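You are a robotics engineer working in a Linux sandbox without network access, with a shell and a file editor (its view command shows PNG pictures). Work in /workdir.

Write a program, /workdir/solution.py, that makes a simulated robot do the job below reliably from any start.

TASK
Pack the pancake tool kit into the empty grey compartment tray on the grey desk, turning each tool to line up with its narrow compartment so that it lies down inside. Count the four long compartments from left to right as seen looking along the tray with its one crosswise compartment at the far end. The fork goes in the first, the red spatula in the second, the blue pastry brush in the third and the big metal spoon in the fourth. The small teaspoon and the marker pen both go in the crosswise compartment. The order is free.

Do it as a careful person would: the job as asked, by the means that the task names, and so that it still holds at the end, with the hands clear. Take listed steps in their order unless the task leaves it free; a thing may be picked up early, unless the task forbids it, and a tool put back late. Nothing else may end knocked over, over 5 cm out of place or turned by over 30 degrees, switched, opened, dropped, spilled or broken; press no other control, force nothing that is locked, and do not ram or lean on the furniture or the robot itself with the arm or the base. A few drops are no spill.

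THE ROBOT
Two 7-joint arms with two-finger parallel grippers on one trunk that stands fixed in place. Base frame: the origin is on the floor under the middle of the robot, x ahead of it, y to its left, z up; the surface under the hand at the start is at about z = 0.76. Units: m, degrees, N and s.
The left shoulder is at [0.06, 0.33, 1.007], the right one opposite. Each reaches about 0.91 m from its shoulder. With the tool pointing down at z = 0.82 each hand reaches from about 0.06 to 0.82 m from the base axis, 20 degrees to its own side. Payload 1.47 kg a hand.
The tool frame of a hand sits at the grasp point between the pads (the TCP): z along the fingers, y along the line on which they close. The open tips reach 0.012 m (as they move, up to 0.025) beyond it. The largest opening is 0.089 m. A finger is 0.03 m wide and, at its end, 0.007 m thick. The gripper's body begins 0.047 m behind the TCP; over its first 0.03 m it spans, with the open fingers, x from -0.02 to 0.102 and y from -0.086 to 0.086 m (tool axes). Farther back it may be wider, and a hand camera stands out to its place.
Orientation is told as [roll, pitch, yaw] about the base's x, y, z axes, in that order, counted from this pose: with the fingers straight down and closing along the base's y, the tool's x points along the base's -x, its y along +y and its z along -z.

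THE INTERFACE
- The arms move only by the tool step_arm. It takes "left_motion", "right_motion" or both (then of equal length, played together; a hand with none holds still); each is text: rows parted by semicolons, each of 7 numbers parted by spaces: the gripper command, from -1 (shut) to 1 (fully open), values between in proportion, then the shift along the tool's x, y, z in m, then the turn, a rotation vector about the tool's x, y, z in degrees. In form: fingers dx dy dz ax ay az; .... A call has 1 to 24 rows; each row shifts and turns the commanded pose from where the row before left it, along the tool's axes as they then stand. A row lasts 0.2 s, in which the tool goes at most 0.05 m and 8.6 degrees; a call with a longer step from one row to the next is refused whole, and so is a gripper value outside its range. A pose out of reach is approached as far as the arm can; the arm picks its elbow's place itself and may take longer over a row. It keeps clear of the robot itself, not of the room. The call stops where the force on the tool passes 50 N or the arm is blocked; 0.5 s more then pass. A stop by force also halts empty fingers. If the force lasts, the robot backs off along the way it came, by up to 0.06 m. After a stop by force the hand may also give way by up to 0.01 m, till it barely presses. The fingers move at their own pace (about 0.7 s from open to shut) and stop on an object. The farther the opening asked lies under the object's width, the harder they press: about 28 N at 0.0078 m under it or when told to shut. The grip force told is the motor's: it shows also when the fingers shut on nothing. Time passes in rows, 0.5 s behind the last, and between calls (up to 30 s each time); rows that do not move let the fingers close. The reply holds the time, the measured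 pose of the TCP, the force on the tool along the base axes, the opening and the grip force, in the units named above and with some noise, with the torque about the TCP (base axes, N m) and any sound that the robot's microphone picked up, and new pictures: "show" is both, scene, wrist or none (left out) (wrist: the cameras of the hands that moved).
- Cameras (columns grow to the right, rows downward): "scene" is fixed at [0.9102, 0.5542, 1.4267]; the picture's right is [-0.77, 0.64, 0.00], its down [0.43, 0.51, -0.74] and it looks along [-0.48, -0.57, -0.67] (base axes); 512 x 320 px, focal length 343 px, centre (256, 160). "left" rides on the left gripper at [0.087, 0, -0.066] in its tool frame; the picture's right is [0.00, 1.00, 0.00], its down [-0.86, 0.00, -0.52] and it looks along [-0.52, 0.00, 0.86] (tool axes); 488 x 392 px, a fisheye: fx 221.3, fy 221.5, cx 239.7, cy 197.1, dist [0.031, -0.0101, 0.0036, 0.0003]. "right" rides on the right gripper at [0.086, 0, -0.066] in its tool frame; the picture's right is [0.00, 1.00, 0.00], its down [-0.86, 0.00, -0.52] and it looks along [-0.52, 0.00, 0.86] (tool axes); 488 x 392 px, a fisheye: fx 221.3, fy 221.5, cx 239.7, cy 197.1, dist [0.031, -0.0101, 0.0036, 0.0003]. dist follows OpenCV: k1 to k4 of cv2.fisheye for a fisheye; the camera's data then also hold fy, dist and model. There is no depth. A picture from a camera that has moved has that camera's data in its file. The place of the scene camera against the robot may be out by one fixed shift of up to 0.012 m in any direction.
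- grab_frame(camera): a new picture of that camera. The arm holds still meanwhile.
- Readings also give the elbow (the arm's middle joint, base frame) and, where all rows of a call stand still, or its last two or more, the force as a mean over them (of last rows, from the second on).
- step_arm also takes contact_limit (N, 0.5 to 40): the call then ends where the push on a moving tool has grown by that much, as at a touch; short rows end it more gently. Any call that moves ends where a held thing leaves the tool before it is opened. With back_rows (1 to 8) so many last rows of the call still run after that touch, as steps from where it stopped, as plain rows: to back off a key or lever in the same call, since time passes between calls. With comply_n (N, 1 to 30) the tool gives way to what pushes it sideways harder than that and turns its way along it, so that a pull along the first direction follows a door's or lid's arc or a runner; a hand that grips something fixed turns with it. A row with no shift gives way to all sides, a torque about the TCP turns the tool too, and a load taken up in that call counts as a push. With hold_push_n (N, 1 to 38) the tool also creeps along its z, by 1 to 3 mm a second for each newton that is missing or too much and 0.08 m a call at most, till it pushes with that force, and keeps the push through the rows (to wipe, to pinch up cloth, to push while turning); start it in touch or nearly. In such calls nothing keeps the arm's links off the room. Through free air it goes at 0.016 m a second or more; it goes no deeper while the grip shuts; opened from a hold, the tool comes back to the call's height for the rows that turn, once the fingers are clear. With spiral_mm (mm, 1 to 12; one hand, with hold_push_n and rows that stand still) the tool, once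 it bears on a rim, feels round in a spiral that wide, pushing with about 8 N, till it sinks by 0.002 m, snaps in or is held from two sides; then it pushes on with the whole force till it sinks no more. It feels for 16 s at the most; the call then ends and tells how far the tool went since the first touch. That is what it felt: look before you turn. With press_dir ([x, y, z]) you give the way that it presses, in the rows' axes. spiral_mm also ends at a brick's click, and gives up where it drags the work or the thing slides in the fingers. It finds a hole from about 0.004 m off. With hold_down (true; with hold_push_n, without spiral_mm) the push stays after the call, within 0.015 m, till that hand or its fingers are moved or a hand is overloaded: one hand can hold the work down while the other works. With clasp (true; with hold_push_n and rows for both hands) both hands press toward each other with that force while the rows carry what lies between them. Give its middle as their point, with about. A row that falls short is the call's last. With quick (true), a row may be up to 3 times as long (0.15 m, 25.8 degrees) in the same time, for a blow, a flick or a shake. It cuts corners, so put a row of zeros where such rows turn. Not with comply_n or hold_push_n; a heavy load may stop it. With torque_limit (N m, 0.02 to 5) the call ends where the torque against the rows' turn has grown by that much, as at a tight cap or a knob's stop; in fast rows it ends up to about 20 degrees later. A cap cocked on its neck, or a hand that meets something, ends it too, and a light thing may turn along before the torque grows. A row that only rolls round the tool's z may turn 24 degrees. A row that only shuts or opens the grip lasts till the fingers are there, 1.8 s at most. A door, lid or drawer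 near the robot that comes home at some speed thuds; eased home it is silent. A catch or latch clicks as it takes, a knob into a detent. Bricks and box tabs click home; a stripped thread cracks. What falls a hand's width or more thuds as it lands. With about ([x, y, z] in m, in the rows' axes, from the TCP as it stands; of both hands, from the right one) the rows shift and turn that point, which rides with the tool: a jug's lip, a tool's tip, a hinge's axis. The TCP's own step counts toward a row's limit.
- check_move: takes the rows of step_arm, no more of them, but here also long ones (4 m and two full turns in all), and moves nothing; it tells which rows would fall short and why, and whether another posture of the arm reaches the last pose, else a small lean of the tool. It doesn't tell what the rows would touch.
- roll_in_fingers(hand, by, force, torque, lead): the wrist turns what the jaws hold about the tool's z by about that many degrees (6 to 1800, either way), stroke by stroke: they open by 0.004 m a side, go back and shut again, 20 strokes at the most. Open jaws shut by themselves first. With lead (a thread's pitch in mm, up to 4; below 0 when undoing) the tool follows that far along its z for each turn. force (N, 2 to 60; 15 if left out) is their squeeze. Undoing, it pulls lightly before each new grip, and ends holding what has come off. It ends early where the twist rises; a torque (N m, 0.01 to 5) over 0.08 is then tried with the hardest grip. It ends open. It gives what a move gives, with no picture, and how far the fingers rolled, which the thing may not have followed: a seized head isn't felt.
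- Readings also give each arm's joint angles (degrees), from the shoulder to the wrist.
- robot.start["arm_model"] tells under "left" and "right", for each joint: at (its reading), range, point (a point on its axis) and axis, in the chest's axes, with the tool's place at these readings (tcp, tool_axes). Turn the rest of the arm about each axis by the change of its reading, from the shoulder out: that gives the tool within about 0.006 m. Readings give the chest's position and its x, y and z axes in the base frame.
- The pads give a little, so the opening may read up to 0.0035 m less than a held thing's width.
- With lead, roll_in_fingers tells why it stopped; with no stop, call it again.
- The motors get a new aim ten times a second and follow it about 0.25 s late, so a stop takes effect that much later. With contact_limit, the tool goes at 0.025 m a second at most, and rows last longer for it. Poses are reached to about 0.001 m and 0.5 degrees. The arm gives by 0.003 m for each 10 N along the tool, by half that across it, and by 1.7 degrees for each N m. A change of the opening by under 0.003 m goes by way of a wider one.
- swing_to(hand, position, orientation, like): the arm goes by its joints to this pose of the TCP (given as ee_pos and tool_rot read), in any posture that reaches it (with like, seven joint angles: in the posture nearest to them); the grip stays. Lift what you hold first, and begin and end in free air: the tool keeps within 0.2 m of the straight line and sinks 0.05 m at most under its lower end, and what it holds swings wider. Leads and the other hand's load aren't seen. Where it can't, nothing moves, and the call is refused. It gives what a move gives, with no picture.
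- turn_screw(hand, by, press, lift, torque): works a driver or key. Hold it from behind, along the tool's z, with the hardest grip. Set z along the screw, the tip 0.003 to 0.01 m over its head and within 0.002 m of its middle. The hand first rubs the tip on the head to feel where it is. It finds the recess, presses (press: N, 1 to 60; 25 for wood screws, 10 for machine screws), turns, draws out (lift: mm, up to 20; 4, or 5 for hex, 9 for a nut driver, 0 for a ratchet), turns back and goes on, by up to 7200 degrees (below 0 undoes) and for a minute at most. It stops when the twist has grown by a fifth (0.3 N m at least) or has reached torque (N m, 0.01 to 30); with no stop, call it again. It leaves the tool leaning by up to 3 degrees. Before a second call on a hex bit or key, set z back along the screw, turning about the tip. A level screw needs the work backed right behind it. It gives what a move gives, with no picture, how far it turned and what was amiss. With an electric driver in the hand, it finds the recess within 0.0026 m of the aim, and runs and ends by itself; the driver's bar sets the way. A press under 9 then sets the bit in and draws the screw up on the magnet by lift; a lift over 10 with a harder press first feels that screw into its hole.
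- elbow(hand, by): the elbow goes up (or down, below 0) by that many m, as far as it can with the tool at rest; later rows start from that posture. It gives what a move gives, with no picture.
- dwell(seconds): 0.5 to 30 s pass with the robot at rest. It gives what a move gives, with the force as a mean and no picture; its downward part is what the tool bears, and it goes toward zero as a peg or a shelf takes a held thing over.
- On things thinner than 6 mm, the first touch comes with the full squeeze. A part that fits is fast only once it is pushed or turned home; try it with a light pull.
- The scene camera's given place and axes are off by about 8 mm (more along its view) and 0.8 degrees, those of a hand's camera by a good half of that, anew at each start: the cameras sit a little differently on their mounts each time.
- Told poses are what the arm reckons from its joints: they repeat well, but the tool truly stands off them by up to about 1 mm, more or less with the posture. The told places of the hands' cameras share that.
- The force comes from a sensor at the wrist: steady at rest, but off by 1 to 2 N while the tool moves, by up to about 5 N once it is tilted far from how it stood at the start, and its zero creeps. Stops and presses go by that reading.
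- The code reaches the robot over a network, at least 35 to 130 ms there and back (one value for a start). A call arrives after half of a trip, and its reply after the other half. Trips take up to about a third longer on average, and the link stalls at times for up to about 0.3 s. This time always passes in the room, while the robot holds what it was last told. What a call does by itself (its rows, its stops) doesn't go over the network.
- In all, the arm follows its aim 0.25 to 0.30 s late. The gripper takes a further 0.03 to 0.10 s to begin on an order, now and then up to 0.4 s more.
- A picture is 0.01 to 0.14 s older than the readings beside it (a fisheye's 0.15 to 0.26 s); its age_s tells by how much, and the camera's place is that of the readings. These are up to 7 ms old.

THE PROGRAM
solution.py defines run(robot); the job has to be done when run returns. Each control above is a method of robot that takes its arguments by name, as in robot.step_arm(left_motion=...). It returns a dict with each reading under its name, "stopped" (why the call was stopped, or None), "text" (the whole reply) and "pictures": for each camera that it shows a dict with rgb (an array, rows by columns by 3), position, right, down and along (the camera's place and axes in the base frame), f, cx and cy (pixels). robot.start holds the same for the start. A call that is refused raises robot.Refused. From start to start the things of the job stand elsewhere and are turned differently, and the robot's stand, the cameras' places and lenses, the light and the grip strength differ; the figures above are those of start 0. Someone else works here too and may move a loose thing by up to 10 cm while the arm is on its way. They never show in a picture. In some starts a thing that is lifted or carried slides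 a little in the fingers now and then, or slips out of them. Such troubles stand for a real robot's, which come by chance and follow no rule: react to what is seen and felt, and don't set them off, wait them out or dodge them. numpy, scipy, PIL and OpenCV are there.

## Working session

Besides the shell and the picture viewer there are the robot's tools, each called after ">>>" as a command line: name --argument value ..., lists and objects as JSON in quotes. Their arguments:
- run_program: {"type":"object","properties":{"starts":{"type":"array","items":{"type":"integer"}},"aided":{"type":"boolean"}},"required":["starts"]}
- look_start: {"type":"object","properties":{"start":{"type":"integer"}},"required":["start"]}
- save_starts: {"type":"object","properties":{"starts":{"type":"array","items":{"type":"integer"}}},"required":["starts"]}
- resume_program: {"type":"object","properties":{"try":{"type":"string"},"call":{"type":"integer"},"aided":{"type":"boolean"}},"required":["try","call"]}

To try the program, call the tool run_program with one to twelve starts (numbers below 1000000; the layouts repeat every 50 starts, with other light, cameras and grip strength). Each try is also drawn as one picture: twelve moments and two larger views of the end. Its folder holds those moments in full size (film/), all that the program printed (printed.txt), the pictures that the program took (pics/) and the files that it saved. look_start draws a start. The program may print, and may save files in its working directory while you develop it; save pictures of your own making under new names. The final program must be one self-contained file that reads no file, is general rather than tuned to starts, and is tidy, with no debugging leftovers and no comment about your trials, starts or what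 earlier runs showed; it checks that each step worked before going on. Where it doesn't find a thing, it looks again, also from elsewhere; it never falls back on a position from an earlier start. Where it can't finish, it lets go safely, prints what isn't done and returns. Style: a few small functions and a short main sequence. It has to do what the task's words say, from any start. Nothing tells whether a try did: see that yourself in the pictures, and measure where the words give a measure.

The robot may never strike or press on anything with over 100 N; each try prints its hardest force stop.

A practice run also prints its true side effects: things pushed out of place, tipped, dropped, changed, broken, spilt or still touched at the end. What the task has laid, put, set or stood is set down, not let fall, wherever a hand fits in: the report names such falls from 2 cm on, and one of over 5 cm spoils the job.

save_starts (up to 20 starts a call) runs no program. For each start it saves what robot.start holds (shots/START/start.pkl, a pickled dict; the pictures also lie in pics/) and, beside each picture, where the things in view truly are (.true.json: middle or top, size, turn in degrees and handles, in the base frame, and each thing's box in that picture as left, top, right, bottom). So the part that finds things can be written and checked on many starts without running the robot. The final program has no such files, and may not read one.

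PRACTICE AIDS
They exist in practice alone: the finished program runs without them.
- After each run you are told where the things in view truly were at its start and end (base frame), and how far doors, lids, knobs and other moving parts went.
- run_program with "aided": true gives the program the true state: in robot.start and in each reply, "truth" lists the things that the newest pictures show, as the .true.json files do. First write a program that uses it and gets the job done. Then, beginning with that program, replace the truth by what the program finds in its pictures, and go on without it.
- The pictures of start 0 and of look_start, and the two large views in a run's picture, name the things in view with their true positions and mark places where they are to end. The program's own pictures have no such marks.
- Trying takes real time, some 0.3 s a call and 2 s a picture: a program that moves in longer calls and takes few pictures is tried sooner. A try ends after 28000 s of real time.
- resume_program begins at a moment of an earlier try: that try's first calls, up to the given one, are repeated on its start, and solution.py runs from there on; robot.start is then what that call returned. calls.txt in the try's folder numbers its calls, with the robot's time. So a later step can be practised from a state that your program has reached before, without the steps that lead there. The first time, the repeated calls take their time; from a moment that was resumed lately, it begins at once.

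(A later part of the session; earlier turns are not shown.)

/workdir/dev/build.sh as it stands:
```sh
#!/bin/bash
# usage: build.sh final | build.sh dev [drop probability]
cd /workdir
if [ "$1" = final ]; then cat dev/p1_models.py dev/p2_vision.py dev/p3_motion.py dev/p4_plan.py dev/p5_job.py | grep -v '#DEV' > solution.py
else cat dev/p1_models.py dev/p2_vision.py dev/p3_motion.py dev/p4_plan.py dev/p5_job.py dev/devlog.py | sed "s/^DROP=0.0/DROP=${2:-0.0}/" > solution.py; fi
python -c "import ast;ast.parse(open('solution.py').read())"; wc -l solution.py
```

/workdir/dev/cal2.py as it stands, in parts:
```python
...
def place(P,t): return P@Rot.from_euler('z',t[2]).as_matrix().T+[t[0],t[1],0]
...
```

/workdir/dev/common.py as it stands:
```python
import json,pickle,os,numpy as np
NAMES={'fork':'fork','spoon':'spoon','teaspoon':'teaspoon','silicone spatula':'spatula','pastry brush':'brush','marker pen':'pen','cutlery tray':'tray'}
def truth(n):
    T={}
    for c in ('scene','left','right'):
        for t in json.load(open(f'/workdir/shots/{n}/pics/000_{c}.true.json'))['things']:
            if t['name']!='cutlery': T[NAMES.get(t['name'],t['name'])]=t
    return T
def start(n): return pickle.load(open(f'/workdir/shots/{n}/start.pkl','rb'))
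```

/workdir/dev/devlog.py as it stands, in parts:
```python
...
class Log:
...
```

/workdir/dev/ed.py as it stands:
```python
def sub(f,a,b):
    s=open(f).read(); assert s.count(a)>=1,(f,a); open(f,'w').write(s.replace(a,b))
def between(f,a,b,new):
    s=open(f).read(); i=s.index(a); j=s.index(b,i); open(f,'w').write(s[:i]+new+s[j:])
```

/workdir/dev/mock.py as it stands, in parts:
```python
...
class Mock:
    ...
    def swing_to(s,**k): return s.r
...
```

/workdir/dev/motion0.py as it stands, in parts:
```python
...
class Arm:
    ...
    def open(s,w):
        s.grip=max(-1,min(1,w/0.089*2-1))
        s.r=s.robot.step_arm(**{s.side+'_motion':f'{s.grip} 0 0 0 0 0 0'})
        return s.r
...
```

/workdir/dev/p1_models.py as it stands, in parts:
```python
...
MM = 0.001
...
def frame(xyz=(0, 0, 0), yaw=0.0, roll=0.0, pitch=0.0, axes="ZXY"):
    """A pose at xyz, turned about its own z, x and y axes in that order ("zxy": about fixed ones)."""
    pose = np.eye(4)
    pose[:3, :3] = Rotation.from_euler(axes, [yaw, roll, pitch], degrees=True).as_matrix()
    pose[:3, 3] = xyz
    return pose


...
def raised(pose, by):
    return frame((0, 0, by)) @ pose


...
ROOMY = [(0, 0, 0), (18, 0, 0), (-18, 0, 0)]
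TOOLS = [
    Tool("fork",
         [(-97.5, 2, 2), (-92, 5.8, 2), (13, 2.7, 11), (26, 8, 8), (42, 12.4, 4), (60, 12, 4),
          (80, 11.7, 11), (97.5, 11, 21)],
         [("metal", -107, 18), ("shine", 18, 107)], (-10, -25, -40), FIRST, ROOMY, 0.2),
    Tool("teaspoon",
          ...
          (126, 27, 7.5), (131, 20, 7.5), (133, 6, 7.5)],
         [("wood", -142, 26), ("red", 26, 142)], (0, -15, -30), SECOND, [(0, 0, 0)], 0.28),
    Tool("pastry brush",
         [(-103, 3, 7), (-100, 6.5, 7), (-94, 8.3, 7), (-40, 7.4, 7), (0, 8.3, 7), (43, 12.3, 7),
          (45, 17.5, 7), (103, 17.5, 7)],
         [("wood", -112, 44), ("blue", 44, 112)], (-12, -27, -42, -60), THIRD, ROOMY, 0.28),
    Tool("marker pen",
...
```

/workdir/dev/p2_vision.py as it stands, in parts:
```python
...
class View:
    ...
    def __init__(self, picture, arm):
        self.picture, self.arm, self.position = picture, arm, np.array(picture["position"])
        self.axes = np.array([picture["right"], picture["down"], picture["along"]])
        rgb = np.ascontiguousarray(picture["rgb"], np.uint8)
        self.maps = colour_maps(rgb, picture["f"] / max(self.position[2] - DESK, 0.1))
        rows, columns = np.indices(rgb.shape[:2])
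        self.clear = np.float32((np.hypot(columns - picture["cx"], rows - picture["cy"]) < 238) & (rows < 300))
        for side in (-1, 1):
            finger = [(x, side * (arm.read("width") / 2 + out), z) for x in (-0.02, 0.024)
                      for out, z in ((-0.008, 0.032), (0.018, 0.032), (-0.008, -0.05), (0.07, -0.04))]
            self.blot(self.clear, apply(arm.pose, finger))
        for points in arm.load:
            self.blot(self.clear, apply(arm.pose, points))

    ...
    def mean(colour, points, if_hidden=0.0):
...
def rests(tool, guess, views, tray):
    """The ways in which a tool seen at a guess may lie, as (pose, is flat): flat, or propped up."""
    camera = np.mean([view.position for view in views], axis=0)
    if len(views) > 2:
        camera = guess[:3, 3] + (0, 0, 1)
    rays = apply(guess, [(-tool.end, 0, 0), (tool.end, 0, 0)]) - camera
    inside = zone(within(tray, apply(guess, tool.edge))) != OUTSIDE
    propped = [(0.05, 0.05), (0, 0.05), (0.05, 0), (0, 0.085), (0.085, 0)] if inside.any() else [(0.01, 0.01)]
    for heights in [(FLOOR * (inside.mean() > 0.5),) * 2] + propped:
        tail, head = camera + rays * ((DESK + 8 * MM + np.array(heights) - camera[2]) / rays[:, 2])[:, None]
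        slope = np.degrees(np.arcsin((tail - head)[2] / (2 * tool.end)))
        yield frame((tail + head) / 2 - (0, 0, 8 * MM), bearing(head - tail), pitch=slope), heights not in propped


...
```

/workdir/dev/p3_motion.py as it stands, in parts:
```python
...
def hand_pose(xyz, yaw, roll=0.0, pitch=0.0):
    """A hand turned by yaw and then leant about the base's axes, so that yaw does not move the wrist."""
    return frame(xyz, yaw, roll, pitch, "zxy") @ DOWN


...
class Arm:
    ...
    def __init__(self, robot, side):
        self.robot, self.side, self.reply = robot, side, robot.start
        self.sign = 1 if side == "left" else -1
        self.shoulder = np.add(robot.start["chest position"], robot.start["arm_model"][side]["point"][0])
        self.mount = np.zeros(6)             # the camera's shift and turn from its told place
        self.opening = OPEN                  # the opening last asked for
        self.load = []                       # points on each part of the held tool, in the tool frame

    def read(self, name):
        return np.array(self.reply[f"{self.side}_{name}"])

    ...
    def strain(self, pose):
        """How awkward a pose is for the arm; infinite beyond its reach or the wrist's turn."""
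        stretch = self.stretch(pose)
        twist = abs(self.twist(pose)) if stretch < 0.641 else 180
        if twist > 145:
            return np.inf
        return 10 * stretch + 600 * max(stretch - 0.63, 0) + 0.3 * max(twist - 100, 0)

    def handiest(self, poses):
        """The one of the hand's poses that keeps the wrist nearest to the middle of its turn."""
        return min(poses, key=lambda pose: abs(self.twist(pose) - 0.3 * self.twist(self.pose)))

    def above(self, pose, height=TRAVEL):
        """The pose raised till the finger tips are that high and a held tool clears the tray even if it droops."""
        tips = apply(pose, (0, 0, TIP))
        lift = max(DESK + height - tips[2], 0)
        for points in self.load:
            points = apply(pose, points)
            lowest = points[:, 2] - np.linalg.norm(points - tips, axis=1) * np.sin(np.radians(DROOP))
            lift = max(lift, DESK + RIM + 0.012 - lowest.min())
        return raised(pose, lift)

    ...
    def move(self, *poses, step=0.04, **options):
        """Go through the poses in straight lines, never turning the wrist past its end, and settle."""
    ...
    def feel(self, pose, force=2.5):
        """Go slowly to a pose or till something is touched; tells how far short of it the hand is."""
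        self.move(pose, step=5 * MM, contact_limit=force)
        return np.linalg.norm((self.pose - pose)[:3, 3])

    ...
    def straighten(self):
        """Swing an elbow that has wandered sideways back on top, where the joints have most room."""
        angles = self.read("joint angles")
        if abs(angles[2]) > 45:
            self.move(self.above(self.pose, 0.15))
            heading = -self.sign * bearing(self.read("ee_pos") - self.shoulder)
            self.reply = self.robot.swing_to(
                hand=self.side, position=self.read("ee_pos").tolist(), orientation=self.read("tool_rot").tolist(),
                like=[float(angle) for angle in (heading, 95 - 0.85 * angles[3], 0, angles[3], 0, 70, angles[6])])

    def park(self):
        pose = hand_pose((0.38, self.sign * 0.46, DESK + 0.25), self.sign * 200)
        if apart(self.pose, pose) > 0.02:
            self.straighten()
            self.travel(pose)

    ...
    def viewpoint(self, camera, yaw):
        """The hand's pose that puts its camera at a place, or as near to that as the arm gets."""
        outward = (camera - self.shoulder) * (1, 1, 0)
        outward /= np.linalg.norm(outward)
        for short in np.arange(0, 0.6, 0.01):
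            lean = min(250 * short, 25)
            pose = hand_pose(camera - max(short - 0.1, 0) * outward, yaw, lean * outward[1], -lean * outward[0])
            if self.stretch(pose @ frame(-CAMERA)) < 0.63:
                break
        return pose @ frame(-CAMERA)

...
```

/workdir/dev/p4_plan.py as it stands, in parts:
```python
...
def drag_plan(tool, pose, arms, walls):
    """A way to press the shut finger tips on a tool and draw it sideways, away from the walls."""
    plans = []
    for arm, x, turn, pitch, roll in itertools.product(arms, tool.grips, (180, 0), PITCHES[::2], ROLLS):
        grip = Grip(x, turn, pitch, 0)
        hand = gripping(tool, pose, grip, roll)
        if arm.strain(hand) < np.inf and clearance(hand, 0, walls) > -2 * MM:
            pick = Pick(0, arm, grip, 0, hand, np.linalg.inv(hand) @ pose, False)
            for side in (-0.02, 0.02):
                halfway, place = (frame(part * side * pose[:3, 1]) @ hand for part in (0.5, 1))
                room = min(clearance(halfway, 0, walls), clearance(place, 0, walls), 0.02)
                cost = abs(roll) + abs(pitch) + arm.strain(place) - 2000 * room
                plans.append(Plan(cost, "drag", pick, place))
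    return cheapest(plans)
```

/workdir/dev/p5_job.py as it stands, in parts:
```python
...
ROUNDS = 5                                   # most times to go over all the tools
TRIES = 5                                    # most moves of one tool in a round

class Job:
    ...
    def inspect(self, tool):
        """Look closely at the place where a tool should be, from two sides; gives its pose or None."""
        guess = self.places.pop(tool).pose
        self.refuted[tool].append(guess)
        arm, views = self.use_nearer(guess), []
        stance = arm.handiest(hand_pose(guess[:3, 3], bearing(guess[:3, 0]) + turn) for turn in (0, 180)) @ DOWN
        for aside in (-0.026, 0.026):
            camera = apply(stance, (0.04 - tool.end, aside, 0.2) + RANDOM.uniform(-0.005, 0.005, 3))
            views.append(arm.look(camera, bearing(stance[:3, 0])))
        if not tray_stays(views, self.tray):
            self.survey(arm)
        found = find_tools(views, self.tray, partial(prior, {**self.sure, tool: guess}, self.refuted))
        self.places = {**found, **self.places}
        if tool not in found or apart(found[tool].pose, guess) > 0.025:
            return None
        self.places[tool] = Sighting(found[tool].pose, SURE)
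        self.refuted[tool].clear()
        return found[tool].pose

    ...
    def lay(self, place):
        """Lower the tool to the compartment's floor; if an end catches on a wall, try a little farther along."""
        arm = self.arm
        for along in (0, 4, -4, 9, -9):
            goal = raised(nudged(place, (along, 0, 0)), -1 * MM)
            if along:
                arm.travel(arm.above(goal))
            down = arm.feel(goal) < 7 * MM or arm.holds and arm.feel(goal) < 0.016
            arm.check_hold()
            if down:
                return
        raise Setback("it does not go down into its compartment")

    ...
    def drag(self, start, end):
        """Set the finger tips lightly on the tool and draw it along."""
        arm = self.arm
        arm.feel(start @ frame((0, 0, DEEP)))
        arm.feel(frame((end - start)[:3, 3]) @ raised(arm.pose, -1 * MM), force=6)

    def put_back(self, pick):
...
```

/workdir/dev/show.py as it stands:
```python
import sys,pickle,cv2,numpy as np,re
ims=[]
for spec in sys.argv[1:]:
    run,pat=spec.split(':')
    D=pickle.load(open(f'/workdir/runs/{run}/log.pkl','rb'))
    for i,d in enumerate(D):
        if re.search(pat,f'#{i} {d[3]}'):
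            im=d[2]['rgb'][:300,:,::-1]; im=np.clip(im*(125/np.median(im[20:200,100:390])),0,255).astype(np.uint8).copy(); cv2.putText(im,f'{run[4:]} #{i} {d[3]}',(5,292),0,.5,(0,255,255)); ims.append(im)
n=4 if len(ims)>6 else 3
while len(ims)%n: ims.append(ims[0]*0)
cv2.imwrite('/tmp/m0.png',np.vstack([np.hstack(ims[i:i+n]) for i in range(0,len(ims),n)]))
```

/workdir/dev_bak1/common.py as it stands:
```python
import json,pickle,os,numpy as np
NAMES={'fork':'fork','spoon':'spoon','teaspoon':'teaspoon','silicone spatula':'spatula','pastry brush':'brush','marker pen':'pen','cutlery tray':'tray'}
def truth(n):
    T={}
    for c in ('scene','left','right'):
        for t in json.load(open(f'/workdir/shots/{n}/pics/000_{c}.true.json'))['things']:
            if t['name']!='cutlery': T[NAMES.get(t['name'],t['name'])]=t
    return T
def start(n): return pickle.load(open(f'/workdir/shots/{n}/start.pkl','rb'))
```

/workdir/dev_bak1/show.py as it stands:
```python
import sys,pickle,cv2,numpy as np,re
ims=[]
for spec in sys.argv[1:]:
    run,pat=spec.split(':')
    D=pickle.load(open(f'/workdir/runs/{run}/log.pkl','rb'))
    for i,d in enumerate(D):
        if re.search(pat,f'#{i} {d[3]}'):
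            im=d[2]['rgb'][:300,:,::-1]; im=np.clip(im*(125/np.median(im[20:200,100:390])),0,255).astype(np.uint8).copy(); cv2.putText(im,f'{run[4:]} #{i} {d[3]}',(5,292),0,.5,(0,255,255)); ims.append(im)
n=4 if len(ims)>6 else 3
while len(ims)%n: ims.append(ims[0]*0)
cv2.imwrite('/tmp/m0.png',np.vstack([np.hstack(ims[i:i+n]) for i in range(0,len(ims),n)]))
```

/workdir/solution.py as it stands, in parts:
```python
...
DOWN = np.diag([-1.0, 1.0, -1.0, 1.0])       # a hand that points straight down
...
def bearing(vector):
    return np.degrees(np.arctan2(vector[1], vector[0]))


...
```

```bash
cd /workdir/runs; grep -i "brush" 018_start99/dev.txt | grep -v "survey\|sweep\|STOP" | cut -c1-140 | sed 's/pastry brush/br/g' | sed -n '3,34p'; for d in 018_*; do echo -n "$(grep -c UNSURE $d/dev.txt)/$(grep -c 'UNSURE.*None' $d/dev.txt) "; done
```

```text
 439.7 UNSURE #39 br r err -1 0 0 yaw 0.2 [0.7] [] 
 456.4 inspect #41 br r err -1 0 0 yaw -0.1 [0.72] [('mar', 0.29)] 
 456.4 plan br right cost 10 x -0.012 depth 6.0 open 33 pick -83 0 0 place -90 0 0 
 485.4 UNSURE #43 br r err 2 6 10 yaw 0.7 slope 0 tilt 90 z [0.75, 0.8] BAD [0.47] [] 
 504.3 inspect #45 br r err -4 3 10 yaw 3.1 slope 0 tilt 90 z [0.75, 0.8] [0.29] [] 
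 504.3 plan br right cost 9 x -0.012 depth 6.0 open 33 pick -80 0 0 place -90 0 0 
 521.0    MOVED grasp br br [0.3, 0.101, 0.775] 97.0 -> [0.298, 0.101, 0.775] 100.0
 528.2 inspect #47 br r err -4 4 10 yaw 3.8 slope 0 tilt 90 z [0.75, 0.8] [0.3] [] 
 528.2 plan br right cost 9 x -0.012 depth 6.0 open 33 pick -76 0 0 place -90 0 0 
 548.5    MOVED grasp br br [0.299, 0.101, 0.775] 100.0 -> [0.296, 0.1, 0.775] 104.0
 555.6 inspect #49 br r err 2 3 10 yaw 4.0 slope 0 tilt 90 z [0.75, 0.8] [0.3] [] 
 555.6 plan br left cost -37 x -0.012 depth 0.0 open 0 pick 108 0 0 place 108 0 0 DRAG -19 -6
 831.4 inspect #74 br r err 2 2 10 yaw 3.1 slope 0 tilt 90 z [0.75, 0.8] [0.3] [] 
 831.4 plan br right cost 9 x -0.012 depth 6.0 open 33 pick -73 0 0 place -90 0 0 
 847.3    MOVED grasp br br [0.297, 0.1, 0.775] 104.0 -> [0.296, 0.1, 0.775] 107.0
 854.3 inspect #76 br r err 1 3 10 yaw 4.1 slope 0 tilt 90 z [0.75, 0.8] [0.31] [] 
 854.3 plan br right cost 9 x -0.012 depth 6.0 open 33 pick -69 0 0 place -90 0 0 
 871.0    MOVED grasp br br [0.297, 0.1, 0.775] 107.0 -> [0.296, 0.1, 0.775] 111.0
 878.1 inspect #78 br r err -4 2 10 yaw 0.2 slope 0 tilt 90 z [0.75, 0.8] [0.31] [] 
 878.1 plan br left cost -37 x -0.012 depth 0.0 open 0 pick 111 0 0 place 111 0 0 DRAG -19 -7
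 912.4 UNSURE #80 br l err 21 -4 10 yaw -3.3 slope 0 tilt 90 z [0.75, 0.8] BAD [0.29] [] 
 928.4 inspect #82 br l err 16 -3 10 yaw -3.8 slope 0 tilt 90 z [0.75, 0.8] BAD [0.29] [] 
 928.4 plan br right cost 9 x -0.012 depth 6.0 open 33 pick -73 0 0 place -90 0 0 
 953.8    MOVED grasp br br [0.297, 0.1, 0.775] 111.0 -> [0.3, 0.101, 0.775] 107.0
 960.8 UNSURE #84 br r err -8 3 10 yaw 3.1 slope 0 tilt 90 z [0.75, 0.8] [0.31] [] 
 971.5 inspect #86 br r err 0 2 10 yaw 3.9 slope 0 tilt 90 z [0.75, 0.8] [0.29] [] 
 971.5 plan br right cost 9 x -0.012 depth 6.0 open 33 pick -69 0 0 place -90 0 0 
 987.5    MOVED grasp br br [0.3, 0.101, 0.775] 107.0 -> [0.299, 0.101, 0.775] 111.0
1172.1 inspect #108 br r err 4 1 10 yaw -0.0 slope 0 tilt 90 z [0.75, 0.8] [0.32] [] 
1172.1 plan br left cost -37 x -0.012 depth 0.0 open 0 pick 111 0 0 place 111 0 0 DRAG -19 -7
1194.6    MOVED  br [0.299, 0.101, 0.775] 111.0 -> [0.282, 0.094, 0.766] 114.0
1200.9 inspect #110 br l err -1 -0 0 yaw 0.1 [0.69] [] 
0/0 3/1 1/1 0/0 1/0 1/0 1/1 1/0 0/0 4/1 2/0 5/0 
```

```bash
cd /workdir/dev; python show.py '018_start99:^#(43|44|45|46|80|81) '; sed -n '/ 555.6 plan/,+4p;/ 878.1 plan/,+3p;/1172.1 plan/,+4p' ../runs/018_start99/dev.txt | cut -c1-110
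```

```text
 555.6 plan pastry brush left cost -37 x -0.012 depth 0.0 open 0 pick 108 0 0 place 108 0 0 DRAG -19 -6
 574.5    swing left 37 -40 -46 133 -28 79 25 -> -4 -27 -16 135 -7 72 5 1.6
 581.6    STOP  stopped in row 11 (left hand): the force on the tool changed by as much as was asked; the 
 592.2 inspect #51 marker pen l err 0 2 0 yaw 0.1 [0.71] [] 
 592.2 plan marker pen left cost 23 x 0.015 depth 3.5 open 34 pick 167 -4 -18 place 175 -2 -18 
 878.1 plan pastry brush left cost -37 x -0.012 depth 0.0 open 0 pick 111 0 0 place 111 0 0 DRAG -19 -7
 896.8    swing left 51 -52 -53 132 -38 87 34 -> 5 -28 -22 134 -11 72 8 1.7
 904.0    STOP  stopped in row 11 (left hand): the force on the tool changed by as much as was asked; the 
 912.4 UNSURE #80 pastry brush l err 21 -4 10 yaw -3.3 slope 0 tilt 90 z [0.75, 0.8] BAD [0.29] [] 
1172.1 plan pastry brush left cost -37 x -0.012 depth 0.0 open 0 pick 111 0 0 place 111 0 0 DRAG -19 -7
1185.5    swing left 37 -40 -46 133 -28 79 24 -> -3 -27 -16 134 -8 72 5 1.6
1192.6    STOP  stopped in row 11 (left hand): the force on the tool changed by as much as was asked; the 
1194.6    MOVED  pastry brush [0.299, 0.101, 0.775] 111.0 -> [0.282, 0.094, 0.766] 114.0
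1200.9 inspect #110 pastry brush l err -1 -0 0 yaw 0.1 [0.69] [] 
```

View /tmp/m0.png

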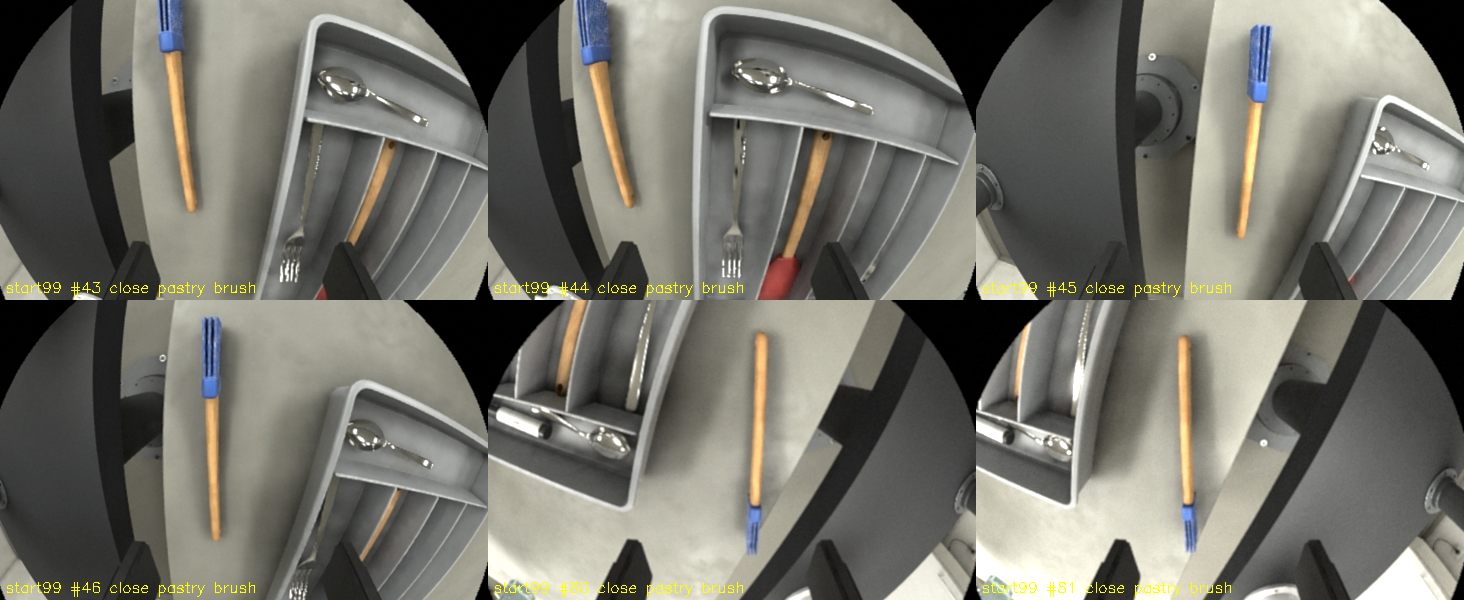

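```bash
cd /workdir/dev; python - <<'EOF'
import pickle,glob
for f in sorted(glob.glob('/workdir/runs/01[258]_*/log.pkl')):
    D=pickle.load(open(f,'rb')); T=D[-1][4]
    o=[(k,t['tilt'],t['foot_top_z']) for k,t in T.items() if t.get('tilt',0)>25 and k!='marker pen']
    if o: print(f[14:-8],o)
EOF
awk '$2>485 && $2<512' ../runs/018_start99/calls.txt
```

```text
012_start10 [('pastry brush', 55, [0.754, 0.818])]
012_start14 [('teaspoon', 176, [0.761, 0.783])]
015_start24 [('silicone spatula', 179, [0.763, 0.778]), ('pastry brush', 168, [0.758, 0.795])]
015_start27 [('fork', 175, [0.746, 0.786])]
018_start103 [('pastry brush', 179, [0.762, 0.776])]
144 485.4 s step_arm
145 485.4 s grab_frame
146 502.3 s step_arm
147 502.4 s grab_frame
148 504.3 s step_arm
149 504.3 s grab_frame
```

```bash
cd /workdir/dev; python - <<'EOF'
from ed import *
sub('p5_job.py','''        arm.feel(frame((end - start)[:3, 3]) @ raised(arm.pose, -1 * MM), force=6)
''','''        arm.move(frame((end - start)[:3, 3]) @ arm.pose, step=2 * MM, hold_push_n=2.5)
''')
sub('p4_plan.py','''                cost = abs(roll) + abs(pitch) + arm.strain(place) - 2000 * room
''','''                astray = np.linalg.norm(place[:3, 3] - walls.mean(0))
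                cost = abs(roll) + abs(pitch) + arm.strain(place) + 100 * astray - 2000 * room
''')
sub('p4_plan.py','and draw it sideways, away from the walls.','and draw it sideways, off a wall or off its edge.')
sub('p1_models.py','THIRD, ROOMY, 0.28)','THIRD, ROOMY, 0.2)')
sub('p1_models.py','[(0, 0, 0)], 0.28)','[(0, 0, 0)], 0.25)')
sub('p5_job.py','TRIES = 5 ','TRIES = 6 ')
EOF
./build.sh dev; OMP_NUM_THREADS=1 python mock.py 0
```

```text
1154 solution.py
0 117 6 0.6454
```

>>> resume_program --try "018_start99" --call 145 --aided true

```text
start 99: the program crashed; ended at 485 s after 0 calls; force stops 0; side effects: none; picture: runs/019_start99/film.png
truly, at the start (base frame, m): fork middle [0.308, -0.108, 0.771], turned -112.0 degrees; cutlery top [0.428, -0.033, 0.764], turned 0.0 degrees; silicone spatula middle [0.45, 0.3, 0.766], turned 0.0 degrees; cutlery top [0.496, -0.033, 0.764], turned 0.0 degrees; pastry brush middle [0.272, 0.142, 0.766], turned 97.0 degrees; cutlery top [0.564, -0.033, 0.764], turned 0.0 degrees; spoon middle [0.766, -0.033, 0.769], turned -96.0 degrees; cutlery top [0.632, -0.033, 0.764], turned 0.0 degrees; teaspoon middle [0.36, -0.264, 0.767], turned 174.0 degrees; cutlery top [0.53, 0.138, 0.764], turned 0.0 degrees; marker pen middle [0.821, 0.211, 0.769], turned -14.0 degrees; cutlery tray middle [0.53, 0.0, 0.785], turned 0.0 degrees; bottle cap middle [0.698, 0.615, 1.075], turned 20.0 degrees; water bottle middle [0.698, 0.615, 0.92], turned 20.0 degrees
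truly, at the end (base frame, m): fork middle [0.425, 0.004, 0.775], turned -87.0 degrees; cutlery top [0.428, -0.033, 0.764], turned 0.0 degrees; silicone spatula middle [0.497, -0.033, 0.77], turned -90.0 degrees; cutlery top [0.496, -0.033, 0.764], turned 0.0 degrees; pastry brush middle [0.3, 0.101, 0.775], turned 97.0 degrees; cutlery top [0.564, -0.033, 0.764], turned 0.0 degrees; spoon middle [0.633, -0.033, 0.773], turned -91.0 degrees; cutlery top [0.632, -0.033, 0.764], turned 0.0 degrees; teaspoon middle [0.478, 0.131, 0.771], turned 174.0 degrees; cutlery top [0.53, 0.138, 0.764], turned 0.0 degrees; marker pen middle [0.821, 0.211, 0.769], turned -14.0 degrees; cutlery tray middle [0.53, 0.0, 0.785], turned 0.0 degrees; bottle cap middle [0.698, 0.615, 1.075], turned 20.0 degrees; water bottle middle [0.698, 0.615, 0.92], turned 20.0 degrees
Traceback (most recent call last):
  File "solution.py", line 1112, in run
    L=Log(robot); t0=time.time(); rnd=np.random.default_rng(int(abs(robot.start['pictures']['left']['rgb'].sum())))
                                                                    ~~~~~~~~~~~~~~~~~~~~~~~^^^^^^^^
KeyError: 'left'
```

```bash
cd /workdir/dev; python - <<'EOF'
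from ed import *
from common import *
m=start(49)['arm_model']; M={k:{'point':[list(map(float,m[k]['point'][0]))]} for k in ('left','right')}
sub('devlog.py',"""    L=Log(robot); t0=time.time(); rnd=np.random.default_rng(int(abs(robot.start['pictures']['left']['rgb'].sum())))""",f"""    robot.start.setdefault('arm_model',{M})
    if robot.start['time_s']>1: TOOLS.insert(0,TOOLS.pop(4))
    L=Log(robot); t0=time.time(); rnd=np.random.default_rng()""")
EOF
./build.sh dev
```

```text
1156 solution.py
```

>>> resume_program --try "018_start99" --call 144 --aided true

```text
start 99: the program ran to its end; ended at 1202 s after 184 calls; force stops 0; side effects: none; picture: runs/020_start99/film.png
truly, at the start (base frame, m): fork middle [0.308, -0.108, 0.771], turned -112.0 degrees; cutlery top [0.428, -0.033, 0.764], turned 0.0 degrees; silicone spatula middle [0.45, 0.3, 0.766], turned 0.0 degrees; cutlery top [0.496, -0.033, 0.764], turned 0.0 degrees; pastry brush middle [0.272, 0.142, 0.766], turned 97.0 degrees; cutlery top [0.564, -0.033, 0.764], turned 0.0 degrees; spoon middle [0.766, -0.033, 0.769], turned -96.0 degrees; cutlery top [0.632, -0.033, 0.764], turned 0.0 degrees; teaspoon middle [0.36, -0.264, 0.767], turned 174.0 degrees; cutlery top [0.53, 0.138, 0.764], turned 0.0 degrees; marker pen middle [0.821, 0.211, 0.769], turned -14.0 degrees; cutlery tray middle [0.53, 0.0, 0.785], turned 0.0 degrees; bottle cap middle [0.698, 0.615, 1.075], turned 20.0 degrees; water bottle middle [0.698, 0.615, 0.92], turned 20.0 degrees
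truly, at the end (base frame, m): fork middle [0.425, 0.005, 0.775], turned -87.0 degrees; cutlery top [0.428, -0.032, 0.764], turned 0.0 degrees; silicone spatula middle [0.498, -0.032, 0.77], turned -90.0 degrees; cutlery top [0.496, -0.032, 0.764], turned 0.0 degrees; pastry brush middle [0.566, -0.029, 0.769], turned 91.0 degrees; cutlery top [0.564, -0.031, 0.764], turned 0.0 degrees; spoon middle [0.633, -0.031, 0.773], turned -91.0 degrees; cutlery top [0.632, -0.031, 0.764], turned 0.0 degrees; teaspoon middle [0.478, 0.132, 0.771], turned 174.0 degrees; cutlery top [0.53, 0.14, 0.764], turned 0.0 degrees; marker pen middle [0.582, 0.142, 0.773], turned -4.0 degrees; water bottle middle [0.698, 0.615, 0.92], turned 20.0 degrees
pastry brush: the fingers did not close on its handle
pastry brush: the fingers did not close on its handle
pastry brush: stopped in row 8 (right hand): the held thing left the tool; the commanded pose is now the measured one
RESULT OK
```

```bash
cd /workdir/runs; grep -v "survey\|sweep\|hold\|swing" 020_start99/dev.txt | cut -c1-150 | sed 's/pastry brush/br/g' | head -22
```

```text
 603.5 inspect #10 br r err -4 -3 10 yaw -5.2 slope 0 tilt 90 z [0.75, 0.8] [0.3] [] 
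 603.5 plan br right cost 9 x -0.012 depth 6.0 open 33 pick -88 0 0 place -90 0 0 
 621.1    MOVED grasp br br [0.3, 0.101, 0.775] 97.0 -> [0.305, 0.101, 0.775] 91.0
 622.3  SETBACK grasp Setback('the fingers did not close on its handle')
 628.7 inspect #12 br r err -5 -3 10 yaw -5.4 slope 0 tilt 90 z [0.75, 0.8] [0.28] [] 
 628.7 plan br right cost 9 x -0.012 depth 6.0 open 33 pick -93 0 0 place -90 0 0 
 647.5    MOVED grasp br br [0.304, 0.101, 0.775] 92.0 -> [0.308, 0.1, 0.775] 86.0
 648.5  SETBACK grasp Setback('the fingers did not close on its handle')
 654.5 inspect #14 br r err -5 3 10 yaw 3.2 slope 0 tilt 90 z [0.75, 0.8] [0.29] [] 
 654.5 plan br left cost -16 x -0.06 depth 0.0 open 0 pick 90 0 0 place 90 0 0 DRAG 20 0
 680.5    STOP  stopped in row 12 (left hand): the force on the tool changed by as much as was asked; the 
 683.7    MOVED  br [0.307, 0.1, 0.775] 87.0 -> [0.324, 0.099, 0.765] 84.0
 707.7 inspect #21 br l err -1 0 2 yaw -0.3 slope 0 tilt 179 z [0.758, 0.772] [0.66] [] 
 707.7 plan br right cost 10 x -0.012 depth 6.0 open 33 pick -96 0 0 place -90 0 0 
 750.6   grasped w 0.0192
 754.3    STOP hover br stopped in row 8 (right hand): the held thing left the tool; the commanded pose is now the
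 754.3  SETBACK carry Setback('stopped in row 8 (right hand): the held thing left the tool; the commanded pose is now the measured one')
 760.0 UNSURE #23 br r err -1 0 2 yaw 0.5 slope 0 tilt 179 z [0.758, 0.772] [0.45] [] 
 778.6 inspect #25 br r err -1 -0 2 yaw -0.2 slope 0 tilt 179 z [0.758, 0.772] [0.72] [] 
 778.6 plan br right cost 10 x -0.012 depth 6.0 open 33 pick -90 0 0 place -90 0 0 
 797.8   grasped w 0.0189
 807.9    STOP hover br stopped in row 23 (right hand): the force on the tool changed by as much as was asked; the
```

```bash
cd /workdir/dev; python - <<'EOF'
from ed import *
sub('p2_vision.py','''        rows, columns = np.indices(rgb.shape[:2])
        self.clear = np.float32((np.hypot(columns - picture["cx"], rows - picture["cy"]) < 238) & (rows < 300))
''','''        rows, columns = np.indices(rgb.shape[:2])
        radius = np.hypot(columns - picture["cx"], rows - picture["cy"])
        self.clear = np.float32((radius < 238) & (rows < 300))   # inside the lens, above the gripper
''')
sub('p2_vision.py','''        yield frame((tail + head) / 2 - (0, 0, 8 * MM), bearing(head - tail), pitch=slope), heights not in propped
''','''        pose = frame((tail + head) / 2 - (0, 0, 8 * MM), bearing(head - tail), pitch=slope)
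        yield pose, heights not in propped
''')
sub('p3_motion.py','''"""The pose raised till the finger tips are that high and a held tool clears the tray even if it droops."""''','''"""The pose raised till the finger tips are that high and even a drooping tool clears the tray."""''')
between('p3_motion.py','            heading = -self.sign','    def park(','''            position = self.read("ee_pos")
            heading = -self.sign * bearing(position - self.shoulder)
            posture = np.array([heading, 95 - 0.85 * angles[3], 0, angles[3], 0, 70, angles[6]])
            self.reply = self.robot.swing_to(hand=self.side, position=position.tolist(),
                                             orientation=self.read("tool_rot").tolist(), like=posture.tolist())

''')
sub('p3_motion.py','''            lean = min(250 * short, 25)
            pose = hand_pose(camera - max(short - 0.1, 0) * outward, yaw, lean * outward[1], -lean * outward[0])
''','''            lean = min(250 * short, 25) * outward
            pose = hand_pose(camera - max(short - 0.1, 0) * outward, yaw, lean[1], -lean[0])
''')
sub('p5_job.py','''        stance = arm.handiest(hand_pose(guess[:3, 3], bearing(guess[:3, 0]) + turn) for turn in (0, 180)) @ DOWN
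''','''        yaws = bearing(guess[:3, 0]) + np.array([0, 180])
        stance = arm.handiest(hand_pose(guess[:3, 3], yaw) for yaw in yaws) @ DOWN
''')
sub('p5_job.py','''"""Lower the tool to the compartment's floor; if an end catches on a wall, try a little farther along."""''','''"""Lower the tool to the floor; if an end catches on a wall, try a little farther along."""''')
EOF
./build.sh final; awk 'length>111{print FNR": "length}' ../solution.py; grep -n -i "DEV\b\|open(\|truth\|pickle\|\.last\b\|start [0-9]\|trial" ../solution.py; OMP_NUM_THREADS=1 python mock.py 0 38; cd ..; python - <<'EOF'
import ast,re
s=open('solution.py').read(); T=ast.parse(s)
names={n.name for n in ast.walk(T) if isinstance(n,(ast.FunctionDef,ast.ClassDef))}|{n.id for n in ast.walk(T) if isinstance(n,ast.Name) and isinstance(n.ctx,ast.Store)}|{a.name for n in ast.walk(T) if isinstance(n,ast.ImportFrom) for a in n.names}
print([n for n in names if len(re.findall(r'\b'+n+r'\b',s))<2])
EOF
tail -16 solution.py; rm -rf dev_bak3; cp -r dev dev_bak3
```

```text
1071 solution.py
0 117 6 0.6454
fork: it slipped out of the fingers
38 131 6 0.6318
[]
                self.undone[tool] = setback
                if isinstance(setback, Impasse):
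                    break
        return False


def run(robot):
    job = Job(robot)
    for _ in range(ROUNDS):
        job.look_around()
        if job.tray is not None and all([job.pack(tool) for tool in TOOLS]):
            break
    with suppress(*job.setbacks):
        job.arm.park()
    for tool, reason in job.undone.items():
        print(f"Not done: the {tool.name} is not packed ({reason}).")
```

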